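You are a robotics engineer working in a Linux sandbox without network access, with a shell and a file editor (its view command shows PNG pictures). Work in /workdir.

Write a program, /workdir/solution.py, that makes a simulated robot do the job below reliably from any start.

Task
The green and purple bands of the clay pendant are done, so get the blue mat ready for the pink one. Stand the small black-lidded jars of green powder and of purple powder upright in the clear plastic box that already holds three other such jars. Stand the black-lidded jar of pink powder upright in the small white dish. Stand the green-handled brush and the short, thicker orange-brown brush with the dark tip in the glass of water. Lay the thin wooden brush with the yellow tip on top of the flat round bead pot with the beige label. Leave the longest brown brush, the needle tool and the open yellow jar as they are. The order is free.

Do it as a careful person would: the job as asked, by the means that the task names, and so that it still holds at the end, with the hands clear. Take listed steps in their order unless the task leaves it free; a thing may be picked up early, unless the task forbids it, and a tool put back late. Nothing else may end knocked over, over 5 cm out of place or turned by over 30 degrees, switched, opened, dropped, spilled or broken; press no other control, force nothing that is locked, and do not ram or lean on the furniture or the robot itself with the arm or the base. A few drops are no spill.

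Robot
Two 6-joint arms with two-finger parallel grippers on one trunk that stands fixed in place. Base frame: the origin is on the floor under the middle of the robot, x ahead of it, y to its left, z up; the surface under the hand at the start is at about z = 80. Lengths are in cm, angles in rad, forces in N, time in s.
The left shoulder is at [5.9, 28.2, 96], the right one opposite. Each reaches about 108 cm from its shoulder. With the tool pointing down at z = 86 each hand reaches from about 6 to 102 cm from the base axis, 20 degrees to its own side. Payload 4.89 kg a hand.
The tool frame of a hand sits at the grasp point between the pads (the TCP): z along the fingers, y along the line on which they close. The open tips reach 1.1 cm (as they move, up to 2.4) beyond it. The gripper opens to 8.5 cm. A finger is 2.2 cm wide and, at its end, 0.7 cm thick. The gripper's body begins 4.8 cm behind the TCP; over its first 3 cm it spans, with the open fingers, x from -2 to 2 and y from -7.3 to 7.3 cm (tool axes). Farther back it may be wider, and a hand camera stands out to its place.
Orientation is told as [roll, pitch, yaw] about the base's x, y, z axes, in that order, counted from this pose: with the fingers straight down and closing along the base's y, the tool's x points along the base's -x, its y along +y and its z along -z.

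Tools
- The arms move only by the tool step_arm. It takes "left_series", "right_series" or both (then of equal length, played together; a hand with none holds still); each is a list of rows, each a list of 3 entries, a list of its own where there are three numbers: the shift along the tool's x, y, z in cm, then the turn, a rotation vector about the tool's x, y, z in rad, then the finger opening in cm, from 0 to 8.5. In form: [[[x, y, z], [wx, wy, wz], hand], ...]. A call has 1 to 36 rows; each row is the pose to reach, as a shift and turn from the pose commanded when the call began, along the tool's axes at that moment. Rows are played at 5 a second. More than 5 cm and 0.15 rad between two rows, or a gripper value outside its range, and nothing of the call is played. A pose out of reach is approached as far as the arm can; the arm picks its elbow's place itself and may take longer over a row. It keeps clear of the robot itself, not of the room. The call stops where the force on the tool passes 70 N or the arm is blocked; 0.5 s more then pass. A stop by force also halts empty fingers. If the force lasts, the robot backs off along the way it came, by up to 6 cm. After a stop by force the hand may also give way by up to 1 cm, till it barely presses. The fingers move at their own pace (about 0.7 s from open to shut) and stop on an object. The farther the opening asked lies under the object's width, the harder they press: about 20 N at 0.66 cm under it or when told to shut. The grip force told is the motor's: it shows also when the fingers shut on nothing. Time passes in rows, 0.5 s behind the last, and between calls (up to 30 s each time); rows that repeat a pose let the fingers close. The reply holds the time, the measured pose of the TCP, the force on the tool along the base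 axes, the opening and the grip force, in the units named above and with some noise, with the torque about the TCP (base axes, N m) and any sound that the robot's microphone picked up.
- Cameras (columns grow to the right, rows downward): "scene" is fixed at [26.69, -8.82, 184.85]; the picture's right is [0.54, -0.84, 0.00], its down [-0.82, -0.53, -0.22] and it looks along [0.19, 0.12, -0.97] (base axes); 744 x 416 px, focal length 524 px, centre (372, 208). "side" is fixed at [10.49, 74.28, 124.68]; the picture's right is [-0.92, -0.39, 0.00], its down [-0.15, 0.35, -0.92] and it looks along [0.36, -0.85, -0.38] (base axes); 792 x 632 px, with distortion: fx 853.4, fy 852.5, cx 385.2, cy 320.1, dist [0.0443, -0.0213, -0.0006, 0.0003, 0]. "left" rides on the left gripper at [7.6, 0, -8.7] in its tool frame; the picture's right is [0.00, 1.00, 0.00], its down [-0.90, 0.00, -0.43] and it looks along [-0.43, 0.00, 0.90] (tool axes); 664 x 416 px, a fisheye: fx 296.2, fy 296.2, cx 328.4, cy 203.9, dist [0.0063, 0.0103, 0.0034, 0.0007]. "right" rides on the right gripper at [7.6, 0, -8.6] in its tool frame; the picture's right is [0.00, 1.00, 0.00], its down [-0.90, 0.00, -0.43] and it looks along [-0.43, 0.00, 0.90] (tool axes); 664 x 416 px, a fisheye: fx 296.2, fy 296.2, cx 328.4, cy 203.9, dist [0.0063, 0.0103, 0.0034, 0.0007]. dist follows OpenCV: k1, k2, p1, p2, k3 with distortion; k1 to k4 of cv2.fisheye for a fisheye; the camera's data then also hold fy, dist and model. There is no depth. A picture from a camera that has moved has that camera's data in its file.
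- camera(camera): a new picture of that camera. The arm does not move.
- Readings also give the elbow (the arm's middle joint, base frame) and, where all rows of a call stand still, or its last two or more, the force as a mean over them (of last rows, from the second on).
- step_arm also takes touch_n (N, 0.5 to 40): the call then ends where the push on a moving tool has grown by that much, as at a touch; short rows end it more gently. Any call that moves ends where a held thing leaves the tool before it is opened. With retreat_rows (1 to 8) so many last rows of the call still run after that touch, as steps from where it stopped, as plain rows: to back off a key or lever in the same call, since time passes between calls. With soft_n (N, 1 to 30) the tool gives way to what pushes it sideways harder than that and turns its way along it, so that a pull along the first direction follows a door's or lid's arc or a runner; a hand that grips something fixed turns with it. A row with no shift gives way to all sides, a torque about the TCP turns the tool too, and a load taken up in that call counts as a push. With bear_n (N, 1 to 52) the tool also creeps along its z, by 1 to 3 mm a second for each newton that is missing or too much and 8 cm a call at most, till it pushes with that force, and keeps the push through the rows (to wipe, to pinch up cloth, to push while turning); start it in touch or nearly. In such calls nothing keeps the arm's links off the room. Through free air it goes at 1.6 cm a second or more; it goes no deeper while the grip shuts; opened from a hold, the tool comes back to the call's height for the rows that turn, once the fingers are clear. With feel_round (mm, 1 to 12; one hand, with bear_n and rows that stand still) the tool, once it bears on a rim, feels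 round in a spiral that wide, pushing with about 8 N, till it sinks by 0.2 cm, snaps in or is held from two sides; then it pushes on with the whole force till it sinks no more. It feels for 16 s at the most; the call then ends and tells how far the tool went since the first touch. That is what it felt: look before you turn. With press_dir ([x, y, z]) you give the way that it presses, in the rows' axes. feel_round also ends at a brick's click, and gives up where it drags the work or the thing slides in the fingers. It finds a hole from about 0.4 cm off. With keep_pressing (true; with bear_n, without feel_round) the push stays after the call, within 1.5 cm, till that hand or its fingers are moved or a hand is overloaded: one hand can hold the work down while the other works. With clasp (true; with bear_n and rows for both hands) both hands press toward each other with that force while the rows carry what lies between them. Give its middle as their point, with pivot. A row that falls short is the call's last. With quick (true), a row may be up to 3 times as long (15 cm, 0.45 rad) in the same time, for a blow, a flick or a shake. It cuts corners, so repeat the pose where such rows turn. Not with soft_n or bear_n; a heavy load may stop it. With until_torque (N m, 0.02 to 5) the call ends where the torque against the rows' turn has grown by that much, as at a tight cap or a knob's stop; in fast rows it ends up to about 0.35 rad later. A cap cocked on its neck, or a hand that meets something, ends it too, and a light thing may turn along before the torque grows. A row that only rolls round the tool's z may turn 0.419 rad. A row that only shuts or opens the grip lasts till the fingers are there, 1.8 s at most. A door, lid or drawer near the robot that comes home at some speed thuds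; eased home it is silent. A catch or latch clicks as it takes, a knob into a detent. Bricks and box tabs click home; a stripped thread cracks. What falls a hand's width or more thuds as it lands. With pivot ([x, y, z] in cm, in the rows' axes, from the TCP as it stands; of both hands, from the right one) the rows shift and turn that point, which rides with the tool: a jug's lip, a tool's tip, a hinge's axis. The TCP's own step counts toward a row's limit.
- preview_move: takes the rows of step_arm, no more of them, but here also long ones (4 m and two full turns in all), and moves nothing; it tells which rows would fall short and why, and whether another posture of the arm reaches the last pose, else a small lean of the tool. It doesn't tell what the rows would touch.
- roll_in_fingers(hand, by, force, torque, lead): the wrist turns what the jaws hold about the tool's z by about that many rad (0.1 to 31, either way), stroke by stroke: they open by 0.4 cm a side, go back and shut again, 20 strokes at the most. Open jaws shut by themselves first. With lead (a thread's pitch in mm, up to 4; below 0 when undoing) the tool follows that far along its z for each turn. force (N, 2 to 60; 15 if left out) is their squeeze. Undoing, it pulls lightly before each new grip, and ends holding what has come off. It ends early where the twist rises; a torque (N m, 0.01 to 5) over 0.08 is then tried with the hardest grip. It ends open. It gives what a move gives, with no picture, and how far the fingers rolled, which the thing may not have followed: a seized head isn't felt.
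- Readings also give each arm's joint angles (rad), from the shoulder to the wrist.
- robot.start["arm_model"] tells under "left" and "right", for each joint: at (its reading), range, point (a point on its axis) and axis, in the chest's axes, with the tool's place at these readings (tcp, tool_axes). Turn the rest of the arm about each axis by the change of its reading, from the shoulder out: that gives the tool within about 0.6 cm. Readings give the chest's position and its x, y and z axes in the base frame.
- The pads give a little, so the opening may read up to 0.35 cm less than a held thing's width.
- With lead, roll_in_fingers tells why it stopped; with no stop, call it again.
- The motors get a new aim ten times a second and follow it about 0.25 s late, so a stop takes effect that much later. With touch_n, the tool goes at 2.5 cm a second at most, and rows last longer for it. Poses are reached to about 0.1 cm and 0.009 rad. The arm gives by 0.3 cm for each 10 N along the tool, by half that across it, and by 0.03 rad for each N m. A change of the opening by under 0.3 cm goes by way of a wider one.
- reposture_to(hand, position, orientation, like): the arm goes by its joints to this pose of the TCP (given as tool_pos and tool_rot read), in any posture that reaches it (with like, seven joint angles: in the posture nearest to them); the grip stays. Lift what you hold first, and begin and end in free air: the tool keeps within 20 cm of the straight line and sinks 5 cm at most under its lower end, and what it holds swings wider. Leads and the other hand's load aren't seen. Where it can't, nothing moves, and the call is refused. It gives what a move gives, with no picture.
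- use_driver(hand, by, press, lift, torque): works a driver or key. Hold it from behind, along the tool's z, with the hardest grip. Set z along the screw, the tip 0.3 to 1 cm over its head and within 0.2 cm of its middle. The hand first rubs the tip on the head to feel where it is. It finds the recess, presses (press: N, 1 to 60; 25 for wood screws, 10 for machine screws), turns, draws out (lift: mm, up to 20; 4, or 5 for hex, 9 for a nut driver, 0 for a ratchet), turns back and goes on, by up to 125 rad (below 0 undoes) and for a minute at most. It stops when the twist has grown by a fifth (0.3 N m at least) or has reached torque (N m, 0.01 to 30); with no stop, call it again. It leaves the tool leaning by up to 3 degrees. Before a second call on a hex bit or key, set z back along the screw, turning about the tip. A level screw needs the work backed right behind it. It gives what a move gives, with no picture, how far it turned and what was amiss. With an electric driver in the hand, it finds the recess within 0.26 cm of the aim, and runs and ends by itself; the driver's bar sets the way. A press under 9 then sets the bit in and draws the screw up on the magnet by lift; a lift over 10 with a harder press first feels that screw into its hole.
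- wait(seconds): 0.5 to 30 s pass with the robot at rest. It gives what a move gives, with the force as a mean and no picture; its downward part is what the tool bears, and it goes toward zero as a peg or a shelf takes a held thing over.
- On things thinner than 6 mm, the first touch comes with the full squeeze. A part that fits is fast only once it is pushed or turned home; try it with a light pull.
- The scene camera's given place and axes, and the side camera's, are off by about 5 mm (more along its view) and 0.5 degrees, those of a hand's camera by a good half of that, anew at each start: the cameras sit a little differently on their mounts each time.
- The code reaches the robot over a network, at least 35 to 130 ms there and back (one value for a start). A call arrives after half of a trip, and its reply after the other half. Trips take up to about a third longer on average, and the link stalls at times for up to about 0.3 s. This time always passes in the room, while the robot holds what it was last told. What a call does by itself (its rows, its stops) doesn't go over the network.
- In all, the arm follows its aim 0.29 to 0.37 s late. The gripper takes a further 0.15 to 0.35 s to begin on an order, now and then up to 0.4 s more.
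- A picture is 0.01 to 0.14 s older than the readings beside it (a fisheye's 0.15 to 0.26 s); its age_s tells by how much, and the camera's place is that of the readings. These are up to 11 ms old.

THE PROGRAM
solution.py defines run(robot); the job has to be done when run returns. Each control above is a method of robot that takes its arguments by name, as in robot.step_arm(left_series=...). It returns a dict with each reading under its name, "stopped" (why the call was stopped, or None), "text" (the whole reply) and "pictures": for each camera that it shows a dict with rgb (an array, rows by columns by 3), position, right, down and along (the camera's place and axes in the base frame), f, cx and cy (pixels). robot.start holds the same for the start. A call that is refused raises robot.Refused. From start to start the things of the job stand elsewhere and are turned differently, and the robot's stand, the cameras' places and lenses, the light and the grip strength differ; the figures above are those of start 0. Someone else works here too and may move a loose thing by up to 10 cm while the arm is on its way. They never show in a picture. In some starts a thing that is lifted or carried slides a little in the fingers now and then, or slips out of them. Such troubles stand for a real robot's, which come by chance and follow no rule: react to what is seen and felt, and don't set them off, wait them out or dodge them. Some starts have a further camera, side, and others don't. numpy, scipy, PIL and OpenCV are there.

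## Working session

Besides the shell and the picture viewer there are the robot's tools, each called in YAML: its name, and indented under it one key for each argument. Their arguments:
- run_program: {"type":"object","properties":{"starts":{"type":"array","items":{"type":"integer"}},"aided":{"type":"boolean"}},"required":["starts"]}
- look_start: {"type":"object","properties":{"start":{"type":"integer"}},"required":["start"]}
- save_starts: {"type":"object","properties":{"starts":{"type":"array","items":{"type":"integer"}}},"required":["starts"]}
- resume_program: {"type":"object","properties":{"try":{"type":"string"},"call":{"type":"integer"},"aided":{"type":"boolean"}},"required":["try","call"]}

Start 0 reads:
t: 0.0
left_tool_pos: [48.41, 28.27, 112.16]
left_tool_rot: [0.0, 0.0, 0.0]
left_force: [-0.3, 0.5, 0.0]
left_moment: [0.0, 0.02, 0.01]
left_width: 8.5
left_grasp_force: 0.0
left_joint angles: [0.007, -0.157, 0.0, 1.77, 1.613, 1.571, 0.007]
left_elbow: [-0.81, 41.31, 137.91]
right_tool_pos: [61.11, -20.64, 110.8]
right_tool_rot: [0.001, 0.0, 0.0]
right_force: [-0.2, -0.2, -0.4]
right_moment: [0.01, 0.01, 0.02]
right_width: 8.52
right_grasp_force: 0.1
right_joint angles: [0.141, 0.201, 0.0, 1.438, 1.639, 1.571, 0.141]
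right_elbow: [14.37, -40.04, 137.85]
chest position: [0.0, -0.0, 96.0]
chest axes: [[1.0, -0.0002, 0.0], [0.0002, 1.0, 0.0], [0.0, 0.0, 1.0]]
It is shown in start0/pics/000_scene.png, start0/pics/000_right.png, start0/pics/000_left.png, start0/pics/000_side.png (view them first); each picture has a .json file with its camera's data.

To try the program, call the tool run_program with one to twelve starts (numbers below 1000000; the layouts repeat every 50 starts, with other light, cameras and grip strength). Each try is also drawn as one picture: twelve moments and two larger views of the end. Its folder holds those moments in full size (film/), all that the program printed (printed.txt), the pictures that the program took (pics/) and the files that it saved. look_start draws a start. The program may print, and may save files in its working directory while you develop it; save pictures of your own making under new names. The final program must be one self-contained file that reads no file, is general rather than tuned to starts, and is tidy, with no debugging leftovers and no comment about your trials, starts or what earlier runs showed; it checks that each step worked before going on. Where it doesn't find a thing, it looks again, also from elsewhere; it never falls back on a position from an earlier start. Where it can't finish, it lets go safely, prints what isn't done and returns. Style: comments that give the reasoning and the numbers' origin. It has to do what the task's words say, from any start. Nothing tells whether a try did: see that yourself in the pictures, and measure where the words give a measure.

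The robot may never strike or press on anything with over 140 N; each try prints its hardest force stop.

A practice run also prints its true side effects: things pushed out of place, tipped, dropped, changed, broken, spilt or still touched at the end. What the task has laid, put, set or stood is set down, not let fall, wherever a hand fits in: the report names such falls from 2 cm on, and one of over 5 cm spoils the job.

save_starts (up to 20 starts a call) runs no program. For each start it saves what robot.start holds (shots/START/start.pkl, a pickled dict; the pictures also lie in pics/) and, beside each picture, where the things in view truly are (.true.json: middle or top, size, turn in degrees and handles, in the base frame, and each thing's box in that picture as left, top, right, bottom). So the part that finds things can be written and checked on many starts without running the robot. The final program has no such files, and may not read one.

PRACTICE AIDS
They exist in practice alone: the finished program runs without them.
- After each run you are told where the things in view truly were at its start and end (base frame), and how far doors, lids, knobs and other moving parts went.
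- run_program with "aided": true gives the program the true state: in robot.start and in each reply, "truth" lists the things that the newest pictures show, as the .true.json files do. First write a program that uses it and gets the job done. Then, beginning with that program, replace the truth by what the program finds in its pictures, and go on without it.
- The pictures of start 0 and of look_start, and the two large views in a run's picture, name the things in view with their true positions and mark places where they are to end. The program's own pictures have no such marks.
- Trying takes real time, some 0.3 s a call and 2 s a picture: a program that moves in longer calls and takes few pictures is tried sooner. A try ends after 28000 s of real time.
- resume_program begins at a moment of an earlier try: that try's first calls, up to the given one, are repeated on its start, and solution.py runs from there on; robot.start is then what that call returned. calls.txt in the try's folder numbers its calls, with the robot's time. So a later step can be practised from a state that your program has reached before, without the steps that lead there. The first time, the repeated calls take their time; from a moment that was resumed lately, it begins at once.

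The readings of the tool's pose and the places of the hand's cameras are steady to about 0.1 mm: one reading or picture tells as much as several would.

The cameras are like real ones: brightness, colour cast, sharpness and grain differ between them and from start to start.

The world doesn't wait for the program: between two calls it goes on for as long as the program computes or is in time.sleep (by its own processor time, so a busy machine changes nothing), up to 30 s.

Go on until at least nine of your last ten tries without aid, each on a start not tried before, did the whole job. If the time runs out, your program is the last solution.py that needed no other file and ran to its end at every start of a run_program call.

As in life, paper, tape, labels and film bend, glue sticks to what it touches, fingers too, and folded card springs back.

```bash
cd /workdir; ls -laR . | head -50; for f in start0/pics/*.json; do echo $f; cat $f; echo; done; nproc; free -g; python3 -V; pip list 2>/dev/null
```

```text
.:
total 16
drwxr-xr-x  4 agent agent 4096 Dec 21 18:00 .
drwxr-xr-x 22 root  root  4096 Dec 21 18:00 ..
drwxr-xr-x  2 agent agent 4096 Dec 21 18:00 pics
drwxr-xr-x  3 agent agent 4096 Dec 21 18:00 start0

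./pics:
total 8
drwxr-xr-x 2 agent agent 4096 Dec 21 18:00 .
drwxr-xr-x 4 agent agent 4096 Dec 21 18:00 ..

./start0:
total 12
drwxr-xr-x 3 agent agent 4096 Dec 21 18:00 .
drwxr-xr-x 4 agent agent 4096 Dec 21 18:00 ..
drwxr-xr-x 2 agent agent 4096 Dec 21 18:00 pics

./start0/pics:
total 1792
drwxr-xr-x 2 agent agent   4096 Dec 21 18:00 .
drwxr-xr-x 3 agent agent   4096 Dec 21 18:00 ..
-rw-r--r-- 1 agent agent    270 Jan  1  1970 000_left.json
-rw-r--r-- 1 agent agent 355262 Jan  1  1970 000_left.png
-rw-r--r-- 1 agent agent    265 Jan  1  1970 000_right.json
-rw-r--r-- 1 agent agent 380445 Jan  1  1970 000_right.png
-rw-r--r-- 1 agent agent    194 Jan  1  1970 000_scene.json
-rw-r--r-- 1 agent agent 426471 Jan  1  1970 000_scene.png
-rw-r--r-- 1 agent agent    274 Jan  1  1970 000_side.json
-rw-r--r-- 1 agent agent 640620 Jan  1  1970 000_side.png
start0/pics/000_left.json
{"position": [40.76, 28.26, 120.84], "right": [0.0005, 1.0, -0.0008], "down": [0.9029, -0.0002, 0.4298], "along": [0.4298, -0.0009, -0.9029], "f": 296.2, "cx": 328.4, "cy": 203.9, "fy": 296.2, "dist": [0.0063, 0.0103, 0.0034, 0.0007], "model": "fisheye", "age_s": 0.253}
start0/pics/000_right.json
{"position": [53.51, -20.61, 119.49], "right": [0.0002, 1.0, -0.0006], "down": [0.903, 0.0, 0.4296], "along": [0.4296, -0.0006, -0.903], "f": 296.2, "cx": 328.4, "cy": 203.9, "fy": 296.2, "dist": [0.0063, 0.0103, 0.0034, 0.0007], "model": "fisheye", "age_s": 0.225}
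start0/pics/000_scene.json
{"position": [26.69, -8.82, 184.85], "right": [0.5385, -0.8426, 0.0], "down": [-0.8215, -0.525, -0.2224], "along": [0.1874, 0.1197, -0.975], "f": 524.4, "cx": 372.0, "cy": 208.0, "age_s": 0.028}
start0/pics/000_side.json
{"position": [10.49, 74.28, 124.68], "right": [-0.9197, -0.3926, 0.0], "down": [-0.1501, 0.3517, -0.924], "along": [0.3628, -0.8498, -0.3824], "f": 853.4, "cx": 385.2, "cy": 320.1, "fy": 852.5, "dist": [0.0443, -0.0213, -0.0006, 0.0003, 0], "model": "radial", "age_s": 0.05}
2
               total        used        free      shared  buff/cache   available
Mem:               3           0           3           0           0           3
Swap:              0           0           0
Python 3.13.15
```

View /workdir/start0/pics/000_scene.png

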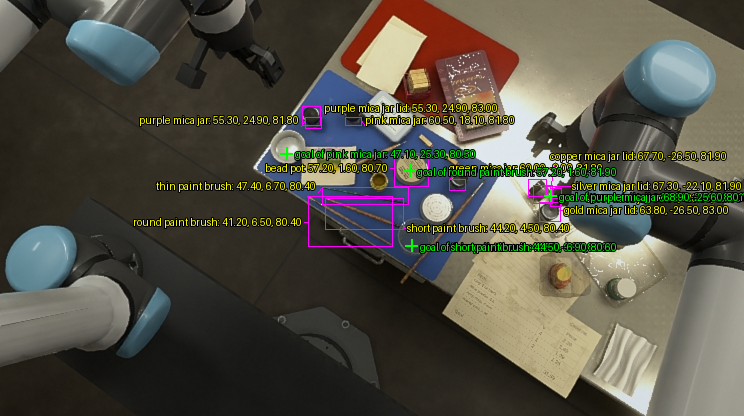

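View /workdir/start0/pics/000_right.png

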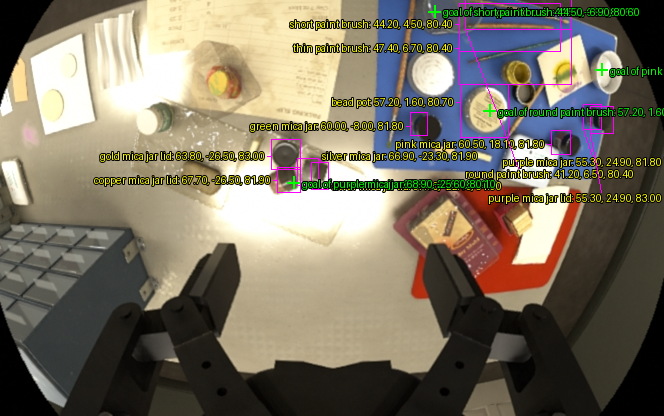

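View /workdir/start0/pics/000_left.png

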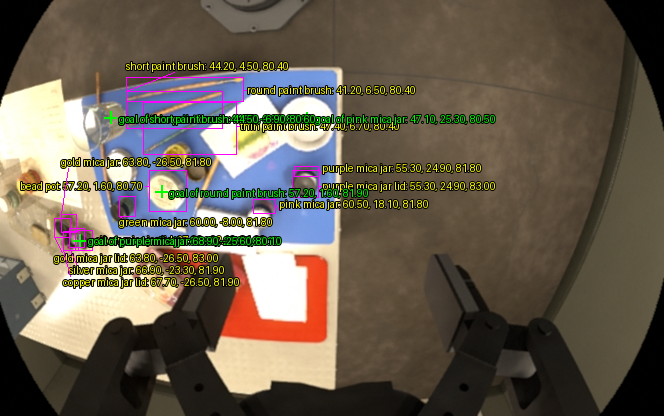

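View /workdir/start0/pics/000_side.png

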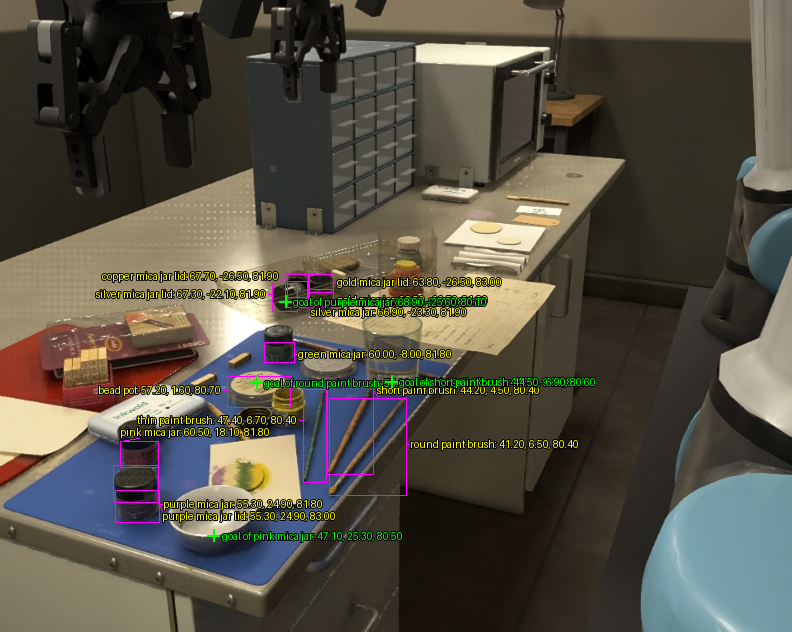

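save_starts:
  starts: [0,1,2,3,4,5,6,7,8,9,10,11,12,13,14,15,16,17,18,19]

```text
shots/0: start.pkl, pics/000_scene.true.json, pics/000_right.true.json, pics/000_left.true.json, pics/000_side.true.json
shots/1: start.pkl, pics/000_scene.true.json, pics/000_right.true.json, pics/000_left.true.json, pics/000_side.true.json
shots/2: start.pkl, pics/000_scene.true.json, pics/000_right.true.json, pics/000_left.true.json, pics/000_side.true.json
shots/3: start.pkl, pics/000_scene.true.json, pics/000_right.true.json, pics/000_left.true.json, pics/000_side.true.json
shots/4: start.pkl, pics/000_scene.true.json, pics/000_right.true.json, pics/000_left.true.json, pics/000_side.true.json
shots/5: start.pkl, pics/000_scene.true.json, pics/000_right.true.json, pics/000_left.true.json, pics/000_side.true.json
shots/6: start.pkl, pics/000_scene.true.json, pics/000_right.true.json, pics/000_left.true.json, pics/000_side.true.json
shots/7: start.pkl, pics/000_scene.true.json, pics/000_right.true.json, pics/000_left.true.json, pics/000_side.true.json
shots/8: start.pkl, pics/000_scene.true.json, pics/000_right.true.json, pics/000_left.true.json, pics/000_side.true.json
shots/9: start.pkl, pics/000_scene.true.json, pics/000_right.true.json, pics/000_left.true.json, pics/000_side.true.json
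shots/10: start.pkl, pics/000_scene.true.json, pics/000_right.true.json, pics/000_left.true.json, pics/000_side.true.json
shots/11: start.pkl, pics/000_scene.true.json, pics/000_right.true.json, pics/000_left.true.json, pics/000_side.true.json
shots/12: start.pkl, pics/000_scene.true.json, pics/000_right.true.json, pics/000_left.true.json, pics/000_side.true.json
shots/13: start.pkl, pics/000_scene.true.json, pics/000_right.true.json, pics/000_left.true.json, pics/000_side.true.json
shots/14: start.pkl, pics/000_scene.true.json, pics/000_right.true.json, pics/000_left.true.json, pics/000_side.true.json
shots/15: start.pkl, pics/000_scene.true.json, pics/000_right.true.json, pics/000_left.true.json, pics/000_side.true.json
shots/16: start.pkl, pics/000_scene.true.json, pics/000_right.true.json, pics/000_left.true.json, pics/000_side.true.json
shots/17: start.pkl, pics/000_scene.true.json, pics/000_right.true.json, pics/000_left.true.json, pics/000_side.true.json
shots/18: start.pkl, pics/000_scene.true.json, pics/000_right.true.json, pics/000_left.true.json, pics/000_side.true.json
shots/19: start.pkl, pics/000_scene.true.json, pics/000_right.true.json, pics/000_left.true.json, pics/000_side.true.json
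```

```bash
cd /workdir; for c in scene side left; do echo $c; python3 -c "
import json
d=json.load(open('shots/0/pics/000_$c.true.json'))
if isinstance(d,dict):
    for k,v in d.items():
        if isinstance(v,list):
            for x in v: print(k,x)
        else: print(k,v)
else:
    for x in d: print(x)
"; done; python3 -c "
import pickle
s=pickle.load(open('shots/0/start.pkl','rb'))
for k,v in s.items():
    if k=='pictures':
        for c,p in v.items(): print(c,{kk:(vv if kk!='rgb' else vv.shape) for kk,vv in p.items()})
    else: print(k,v)
"
```

```text
scene
time_s 0.0
things {'name': 'green mica jar', 'centre': [60.0, -8.0, 81.8], 'size': [3.5, 3.5, 3.3], 'yaw': 35.0, 'tilt': 0, 'foot_top_z': [80.1, 83.4], 'box': [449, 180, 464, 190]}
things {'name': 'clear pigment box', 'top': [68.9, -25.6, 80.1], 'size': [15.3, 11.3], 'yaw': -116.0}
things {'name': 'purple mica jar', 'centre': [55.3, 24.9, 81.8], 'size': [3.5, 3.5, 3.3], 'yaw': 92.0, 'tilt': 0, 'foot_top_z': [80.1, 83.4], 'box': [305, 117, 321, 128]}
things {'name': 'pink mica jar', 'centre': [60.5, 18.1, 81.8], 'size': [3.5, 3.5, 3.3], 'yaw': 28.0, 'tilt': 0, 'foot_top_z': [80.1, 83.4], 'box': [345, 117, 361, 125]}
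things {'name': 'mixing dish', 'top': [47.1, 25.3, 80.5], 'size': [4.0, 4.0], 'yaw': 11.0}
things {'name': 'thin paint brush', 'centre': [47.4, 6.7, 80.4], 'size': [18.3, 0.5, 0.5], 'yaw': -69.0, 'tilt': 0, 'foot_top_z': [80.0, 80.7], 'box': [322, 187, 408, 204]}
things {'name': 'water cup', 'top': [44.5, -6.9, 80.6], 'size': [4.1, 4.1], 'yaw': -90.0}
things {'name': 'round paint brush', 'centre': [41.2, 6.5, 80.4], 'size': [20.0, 0.6, 0.6], 'yaw': 92.0, 'tilt': 0, 'foot_top_z': [80.0, 80.7], 'box': [308, 196, 392, 246]}
things {'name': 'bead pot', 'centre': [57.2, 1.6, 80.7], 'size': [6.9, 6.7, 1.2], 'yaw': 67.0, 'tilt': 0, 'foot_top_z': [80.1, 81.4], 'box': [394, 153, 428, 186]}
things {'name': 'short paint brush', 'centre': [44.2, 4.5, 80.4], 'size': [17.8, 0.7, 0.7], 'yaw': -79.0, 'tilt': 0, 'foot_top_z': [80.0, 80.8], 'box': [325, 198, 403, 229]}
things {'name': 'gold mica jar lid', 'centre': [63.8, -26.5, 83.0], 'size': [3.6, 3.6, 1.4], 'yaw': -13.0, 'tilt': 0, 'foot_top_z': [82.3, 83.7], 'box': [539, 202, 560, 221]}
things {'name': 'silver mica jar lid', 'centre': [67.3, -22.1, 81.9], 'size': [3.6, 3.6, 1.4], 'yaw': 163.0, 'tilt': 89, 'foot_top_z': [79.7, 84.1], 'box': [528, 179, 546, 196]}
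things {'name': 'silver mica jar', 'centre': [66.9, -23.3, 81.9], 'size': [3.5, 3.5, 3.3], 'yaw': 163.0, 'tilt': 89, 'foot_top_z': [79.7, 84.1], 'box': [533, 185, 552, 203]}
things {'name': 'purple mica jar lid', 'centre': [55.3, 24.9, 83.0], 'size': [3.6, 3.6, 1.4], 'yaw': 92.0, 'tilt': 0, 'foot_top_z': [82.3, 83.7], 'box': [302, 106, 320, 125]}
things {'name': 'copper mica jar lid', 'centre': [67.7, -26.5, 81.9], 'size': [3.6, 3.6, 1.4], 'yaw': -155.0, 'tilt': 89, 'foot_top_z': [79.7, 84.1], 'box': [550, 188, 561, 206]}
things {'name': 'gold mica jar', 'centre': [63.8, -26.5, 81.8], 'size': [3.5, 3.5, 3.3], 'yaw': -13.0, 'tilt': 0, 'foot_top_z': [80.1, 83.5]}
side
time_s 0.0
things {'name': 'green mica jar', 'centre': [60.0, -8.0, 81.8], 'size': [3.5, 3.5, 3.3], 'yaw': 35.0, 'tilt': 0, 'foot_top_z': [80.1, 83.4], 'box': [264, 342, 294, 362]}
things {'name': 'clear pigment box', 'top': [68.9, -25.6, 80.1], 'size': [15.3, 11.3], 'yaw': -116.0}
things {'name': 'purple mica jar', 'centre': [55.3, 24.9, 81.8], 'size': [3.5, 3.5, 3.3], 'yaw': 92.0, 'tilt': 0, 'foot_top_z': [80.1, 83.4], 'box': [115, 490, 159, 522]}
things {'name': 'pink mica jar', 'centre': [60.5, 18.1, 81.8], 'size': [3.5, 3.5, 3.3], 'yaw': 28.0, 'tilt': 0, 'foot_top_z': [80.1, 83.4], 'box': [120, 441, 158, 467]}
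things {'name': 'mixing dish', 'top': [47.1, 25.3, 80.5], 'size': [4.0, 4.0], 'yaw': 11.0}
things {'name': 'thin paint brush', 'centre': [47.4, 6.7, 80.4], 'size': [18.3, 0.5, 0.5], 'yaw': -69.0, 'tilt': 0, 'foot_top_z': [80.0, 80.7], 'box': [303, 389, 326, 482]}
things {'name': 'water cup', 'top': [44.5, -6.9, 80.6], 'size': [4.1, 4.1], 'yaw': -90.0}
things {'name': 'round paint brush', 'centre': [41.2, 6.5, 80.4], 'size': [20.0, 0.6, 0.6], 'yaw': 92.0, 'tilt': 0, 'foot_top_z': [80.0, 80.7], 'box': [329, 398, 406, 495]}
things {'name': 'bead pot', 'centre': [57.2, 1.6, 80.7], 'size': [6.9, 6.7, 1.2], 'yaw': 67.0, 'tilt': 0, 'foot_top_z': [80.1, 81.4], 'box': [227, 376, 290, 407]}
things {'name': 'short paint brush', 'centre': [44.2, 4.5, 80.4], 'size': [17.8, 0.7, 0.7], 'yaw': -79.0, 'tilt': 0, 'foot_top_z': [80.0, 80.8], 'box': [327, 387, 373, 474]}
things {'name': 'gold mica jar lid', 'centre': [63.8, -26.5, 83.0], 'size': [3.6, 3.6, 1.4], 'yaw': -13.0, 'tilt': 0, 'foot_top_z': [82.3, 83.7], 'box': [308, 274, 333, 292]}
things {'name': 'silver mica jar lid', 'centre': [67.3, -22.1, 81.9], 'size': [3.6, 3.6, 1.4], 'yaw': 163.0, 'tilt': 89, 'foot_top_z': [79.7, 84.1], 'box': [272, 283, 297, 311]}
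things {'name': 'silver mica jar', 'centre': [66.9, -23.3, 81.9], 'size': [3.5, 3.5, 3.3], 'yaw': 163.0, 'tilt': 89, 'foot_top_z': [79.7, 84.1], 'box': [287, 281, 307, 307]}
things {'name': 'purple mica jar lid', 'centre': [55.3, 24.9, 83.0], 'size': [3.6, 3.6, 1.4], 'yaw': 92.0, 'tilt': 0, 'foot_top_z': [82.3, 83.7], 'box': [113, 465, 158, 502]}
things {'name': 'copper mica jar lid', 'centre': [67.7, -26.5, 81.9], 'size': [3.6, 3.6, 1.4], 'yaw': -155.0, 'tilt': 89, 'foot_top_z': [79.7, 84.1], 'box': [285, 274, 309, 297]}
things {'name': 'gold mica jar', 'centre': [63.8, -26.5, 81.8], 'size': [3.5, 3.5, 3.3], 'yaw': -13.0, 'tilt': 0, 'foot_top_z': [80.1, 83.5], 'box': [308, 289, 333, 306]}
left
time_s 0.0
things {'name': 'green mica jar', 'centre': [60.0, -8.0, 81.8], 'size': [3.5, 3.5, 3.3], 'yaw': 35.0, 'tilt': 0, 'foot_top_z': [80.1, 83.4], 'box': [119, 196, 135, 216]}
things {'name': 'clear pigment box', 'top': [68.9, -25.6, 80.1], 'size': [15.3, 11.3], 'yaw': -116.0}
things {'name': 'purple mica jar', 'centre': [55.3, 24.9, 81.8], 'size': [3.5, 3.5, 3.3], 'yaw': 92.0, 'tilt': 0, 'foot_top_z': [80.1, 83.4], 'box': [294, 166, 318, 176]}
things {'name': 'pink mica jar', 'centre': [60.5, 18.1, 81.8], 'size': [3.5, 3.5, 3.3], 'yaw': 28.0, 'tilt': 0, 'foot_top_z': [80.1, 83.4], 'box': [253, 199, 275, 213]}
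things {'name': 'mixing dish', 'top': [47.1, 25.3, 80.5], 'size': [4.0, 4.0], 'yaw': 11.0}
things {'name': 'thin paint brush', 'centre': [47.4, 6.7, 80.4], 'size': [18.3, 0.5, 0.5], 'yaw': -69.0, 'tilt': 0, 'foot_top_z': [80.0, 80.7], 'box': [143, 102, 236, 154]}
things {'name': 'water cup', 'top': [44.5, -6.9, 80.6], 'size': [4.1, 4.1], 'yaw': -90.0}
things {'name': 'round paint brush', 'centre': [41.2, 6.5, 80.4], 'size': [20.0, 0.6, 0.6], 'yaw': 92.0, 'tilt': 0, 'foot_top_z': [80.0, 80.7], 'box': [126, 77, 243, 101]}
things {'name': 'bead pot', 'centre': [57.2, 1.6, 80.7], 'size': [6.9, 6.7, 1.2], 'yaw': 67.0, 'tilt': 0, 'foot_top_z': [80.1, 81.4], 'box': [149, 170, 186, 210]}
things {'name': 'short paint brush', 'centre': [44.2, 4.5, 80.4], 'size': [17.8, 0.7, 0.7], 'yaw': -79.0, 'tilt': 0, 'foot_top_z': [80.0, 80.8], 'box': [126, 91, 222, 128]}
things {'name': 'gold mica jar lid', 'centre': [63.8, -26.5, 83.0], 'size': [3.6, 3.6, 1.4], 'yaw': -13.0, 'tilt': 0, 'foot_top_z': [82.3, 83.7], 'box': [54, 218, 70, 237]}
things {'name': 'silver mica jar lid', 'centre': [67.3, -22.1, 81.9], 'size': [3.6, 3.6, 1.4], 'yaw': 163.0, 'tilt': 89, 'foot_top_z': [79.7, 84.1], 'box': [75, 230, 92, 250]}
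things {'name': 'silver mica jar', 'centre': [66.9, -23.3, 81.9], 'size': [3.5, 3.5, 3.3], 'yaw': 163.0, 'tilt': 89, 'foot_top_z': [79.7, 84.1], 'box': [69, 228, 84, 247]}
things {'name': 'purple mica jar lid', 'centre': [55.3, 24.9, 83.0], 'size': [3.6, 3.6, 1.4], 'yaw': 92.0, 'tilt': 0, 'foot_top_z': [82.3, 83.7], 'box': [292, 170, 318, 197]}
things {'name': 'copper mica jar lid', 'centre': [67.7, -26.5, 81.9], 'size': [3.6, 3.6, 1.4], 'yaw': -155.0, 'tilt': 89, 'foot_top_z': [79.7, 84.1], 'box': [63, 231, 78, 250]}
things {'name': 'gold mica jar', 'centre': [63.8, -26.5, 81.8], 'size': [3.5, 3.5, 3.3], 'yaw': -13.0, 'tilt': 0, 'foot_top_z': [80.1, 83.5], 'box': [61, 214, 76, 232]}
stopped None
text t: 0.0
left_tool_pos: [48.41, 28.27, 112.16]
left_tool_rot: [0.0, 0.0, 0.0]
left_force: [-0.3, 0.5, 0.0]
left_moment: [0.0, 0.02, 0.01]
left_width: 8.5
left_grasp_force: 0.0
left_joint angles: [0.007, -0.157, 0.0, 1.77, 1.613, 1.571, 0.007]
left_elbow: [-0.81, 41.31, 137.91]
right_tool_pos: [61.11, -20.64, 110.8]
right_tool_rot: [0.001, 0.0, 0.0]
right_force: [-0.2, -0.2, -0.4]
right_moment: [0.01, 0.01, 0.02]
right_width: 8.52
right_grasp_force: 0.1
right_joint angles: [0.141, 0.201, 0.0, 1.438, 1.639, 1.571, 0.141]
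right_elbow: [14.37, -40.04, 137.85]
chest position: [0.0, -0.0, 96.0]
chest axes: [[1.0, -0.0002, 0.0], [0.0002, 1.0, 0.0], [0.0, 0.0, 1.0]]
t 0.0
left_tool_pos [48.41, 28.27, 112.16]
left_tool_rot [0.0, 0.0, 0.0]
left_force [-0.3, 0.5, 0.0]
left_moment [0.0, 0.02, 0.01]
left_width 8.5
left_grasp_force 0.0
left_joint angles [0.007, -0.157, 0.0, 1.77, 1.613, 1.571, 0.007]
left_elbow [-0.81, 41.31, 137.91]
right_tool_pos [61.11, -20.64, 110.8]
right_tool_rot [0.001, 0.0, 0.0]
right_force [-0.2, -0.2, -0.4]
right_moment [0.01, 0.01, 0.02]
right_width 8.52
right_grasp_force 0.1
right_joint angles [0.141, 0.201, 0.0, 1.438, 1.639, 1.571, 0.141]
right_elbow [14.37, -40.04, 137.85]
chest position [0.0, -0.0, 96.0]
chest axes [[1.0, -0.0002, 0.0], [0.0002, 1.0, 0.0], [0.0, 0.0, 1.0]]
scene {'position': array([ 26.69,  -8.82, 184.85]), 'right': array([ 0.5385, -0.8426,  0.    ]), 'down': array([-0.8215, -0.525 , -0.2224]), 'along': array([ 0.1874,  0.1197, -0.975 ]), 'f': 524.4, 'cx': 372.0, 'cy': 208.0, 'age_s': 0.028, 'rgb': (416, 744, 3)}
right {'position': array([ 53.51, -20.61, 119.49]), 'right': array([ 2.e-04,  1.e+00, -6.e-04]), 'down': array([0.903 , 0.    , 0.4296]), 'along': array([ 4.296e-01, -6.000e-04, -9.030e-01]), 'f': 296.2, 'cx': 328.4, 'cy': 203.9, 'fy': 296.2, 'dist': array([0.0063, 0.0103, 0.0034, 0.0007]), 'model': 'fisheye', 'age_s': 0.225, 'rgb': (416, 664, 3)}
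left {'position': array([ 40.76,  28.26, 120.84]), 'right': array([ 5.e-04,  1.e+00, -8.e-04]), 'down': array([ 9.029e-01, -2.000e-04,  4.298e-01]), 'along': array([ 4.298e-01, -9.000e-04, -9.029e-01]), 'f': 296.2, 'cx': 328.4, 'cy': 203.9, 'fy': 296.2, 'dist': array([0.0063, 0.0103, 0.0034, 0.0007]), 'model': 'fisheye', 'age_s': 0.253, 'rgb': (416, 664, 3)}
side {'position': array([ 10.49,  74.28, 124.68]), 'right': array([-0.9197, -0.3926,  0.    ]), 'down': array([-0.1501,  0.3517, -0.924 ]), 'along': array([ 0.3628, -0.8498, -0.3824]), 'f': 853.4, 'cx': 385.2, 'cy': 320.1, 'fy': 852.5, 'dist': array([ 0.0443, -0.0213, -0.0006,  0.0003,  0.    ]), 'model': 'radial', 'age_s': 0.05, 'rgb': (632, 792, 3)}
arm_model {'left': {'at': [0.0075, -0.15743, 0.0, 1.76941, 1.61199, 1.5708, 0.00733], 'range': [[-2.96706, 2.96706], [-1.65806, 1.95477], [0.0, 0.0], [0.03491, 2.86234], [-1.15192, 4.76475], [-2.96706, 2.96706], [-3.05433, 3.05433]], 'point': [[6.0, 42.0, 0.0], [5.9, 28.2, 0.0], [5.9, 28.2, 0.0], [-0.67, 41.35, 41.97], [38.5, 41.05, 40.36], [38.4, 28.35, 40.36], [48.4, 28.28, 30.36]], 'axis': [[0.0, 0.0, -1.0], [0.0076, 1.0, 0.0], [0.0, 0.0, 0.0], [0.0076, 1.0, 0.0], [-0.0076, -1.0, 0.0], [1.0, -0.0076, 0.0], [0.0, 0.0001, 1.0]], 'slides': [False, False, False, False, False, False, False], 'tcp': [48.4, 28.28, 16.16], 'tool_axes': [[-1.0, 0.0002, 0.0], [0.0002, 1.0, -0.0001], [0.0, -0.0001, -1.0]]}, 'right': {'at': [0.14155, 0.20071, 0.0, 1.43728, 1.63799, 1.5708, 0.1419], 'range': [[-2.96706, 2.96706], [-1.65806, 1.95477], [0.0, 0.0], [0.03491, 2.86234], [-1.15192, 4.76475], [-2.96706, 2.96706], [-3.05433, 3.05433]], 'point': [[6.0, -42.0, 0.0], [4.05, -28.34, 0.0], [4.05, -28.34, 0.0], [14.29, -40.11, 41.65], [53.01, -34.59, 39.01], [51.22, -22.02, 39.01], [61.12, -20.61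, 29.01]], 'axis': [[0.0, 0.0, 1.0], [-0.1412, 0.99, 0.0], [0.0, 0.0, 0.0], [-0.1412, 0.99, 0.0], [0.1412, -0.99, 0.0], [-0.99, -0.1412, 0.0], [0.0, 0.0, -1.0]], 'slides': [False, False, False, False, False, False, False], 'tcp': [61.12, -20.61, 14.81], 'tool_axes': [[-1.0, 0.0002, 0.0], [0.0002, 1.0, 0.0], [0.0, 0.0, -1.0]]}}
```

save_starts:
  starts: [20,21,22,23,24,25,26,27,28,29]

```text
shots/20: start.pkl, pics/000_scene.true.json, pics/000_right.true.json, pics/000_left.true.json, pics/000_side.true.json
shots/21: start.pkl, pics/000_scene.true.json, pics/000_right.true.json, pics/000_left.true.json, pics/000_side.true.json
shots/22: start.pkl, pics/000_scene.true.json, pics/000_right.true.json, pics/000_left.true.json, pics/000_side.true.json
shots/23: start.pkl, pics/000_scene.true.json, pics/000_right.true.json, pics/000_left.true.json, pics/000_side.true.json
shots/24: start.pkl, pics/000_scene.true.json, pics/000_right.true.json, pics/000_left.true.json, pics/000_side.true.json
shots/25: start.pkl, pics/000_scene.true.json, pics/000_right.true.json, pics/000_left.true.json, pics/000_side.true.json
shots/26: start.pkl, pics/000_scene.true.json, pics/000_right.true.json, pics/000_left.true.json, pics/000_side.true.json
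shots/27: start.pkl, pics/000_scene.true.json, pics/000_right.true.json, pics/000_left.true.json, pics/000_side.true.json
shots/28: start.pkl, pics/000_scene.true.json, pics/000_right.true.json, pics/000_left.true.json, pics/000_side.true.json
shots/29: start.pkl, pics/000_scene.true.json, pics/000_right.true.json, pics/000_left.true.json, pics/000_side.true.json
```

```bash
cd /workdir; mkdir -p v; cat > mont.py <<'E'
import sys, cv2, numpy as np
def mont(files,out,cols=2,scale=1,crop=None,labels=None):
    ims=[]
    for i,f in enumerate(files):
        im=cv2.imread(f) if isinstance(f,str) else f
        if crop: im=im[crop[1]:crop[3],crop[0]:crop[2]]
        im=cv2.resize(im,None,fx=scale,fy=scale,interpolation=cv2.INTER_CUBIC if scale>1 else cv2.INTER_AREA)
        if labels: cv2.putText(im,str(labels[i]),(4,16),0,0.55,(0,255,255),2)
        ims.append(im)
    h=max(i.shape[0] for i in ims); w=max(i.shape[1] for i in ims)
    rows=(len(ims)+cols-1)//cols
    M=np.zeros((rows*h,cols*w,3),np.uint8)
    for k,i in enumerate(ims): M[k//cols*h:k//cols*h+i.shape[0],k%cols*w:k%cols*w+i.shape[1]]=i
    cv2.imwrite(out,M)
E
python3 -c "
from mont import *
mont(['shots/0/pics/000_scene.png'],'v/a.png',1,4,(230,40,650,320))
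mont(['shots/0/pics/000_side.png'],'v/b.png',1,3,(0,200,560,620))
mont([f'shots/{i}/pics/000_scene.png' for i in range(1,9)],'v/c.png',2,1,None,list(range(1,9)))
"
```

```text
(no output)
```

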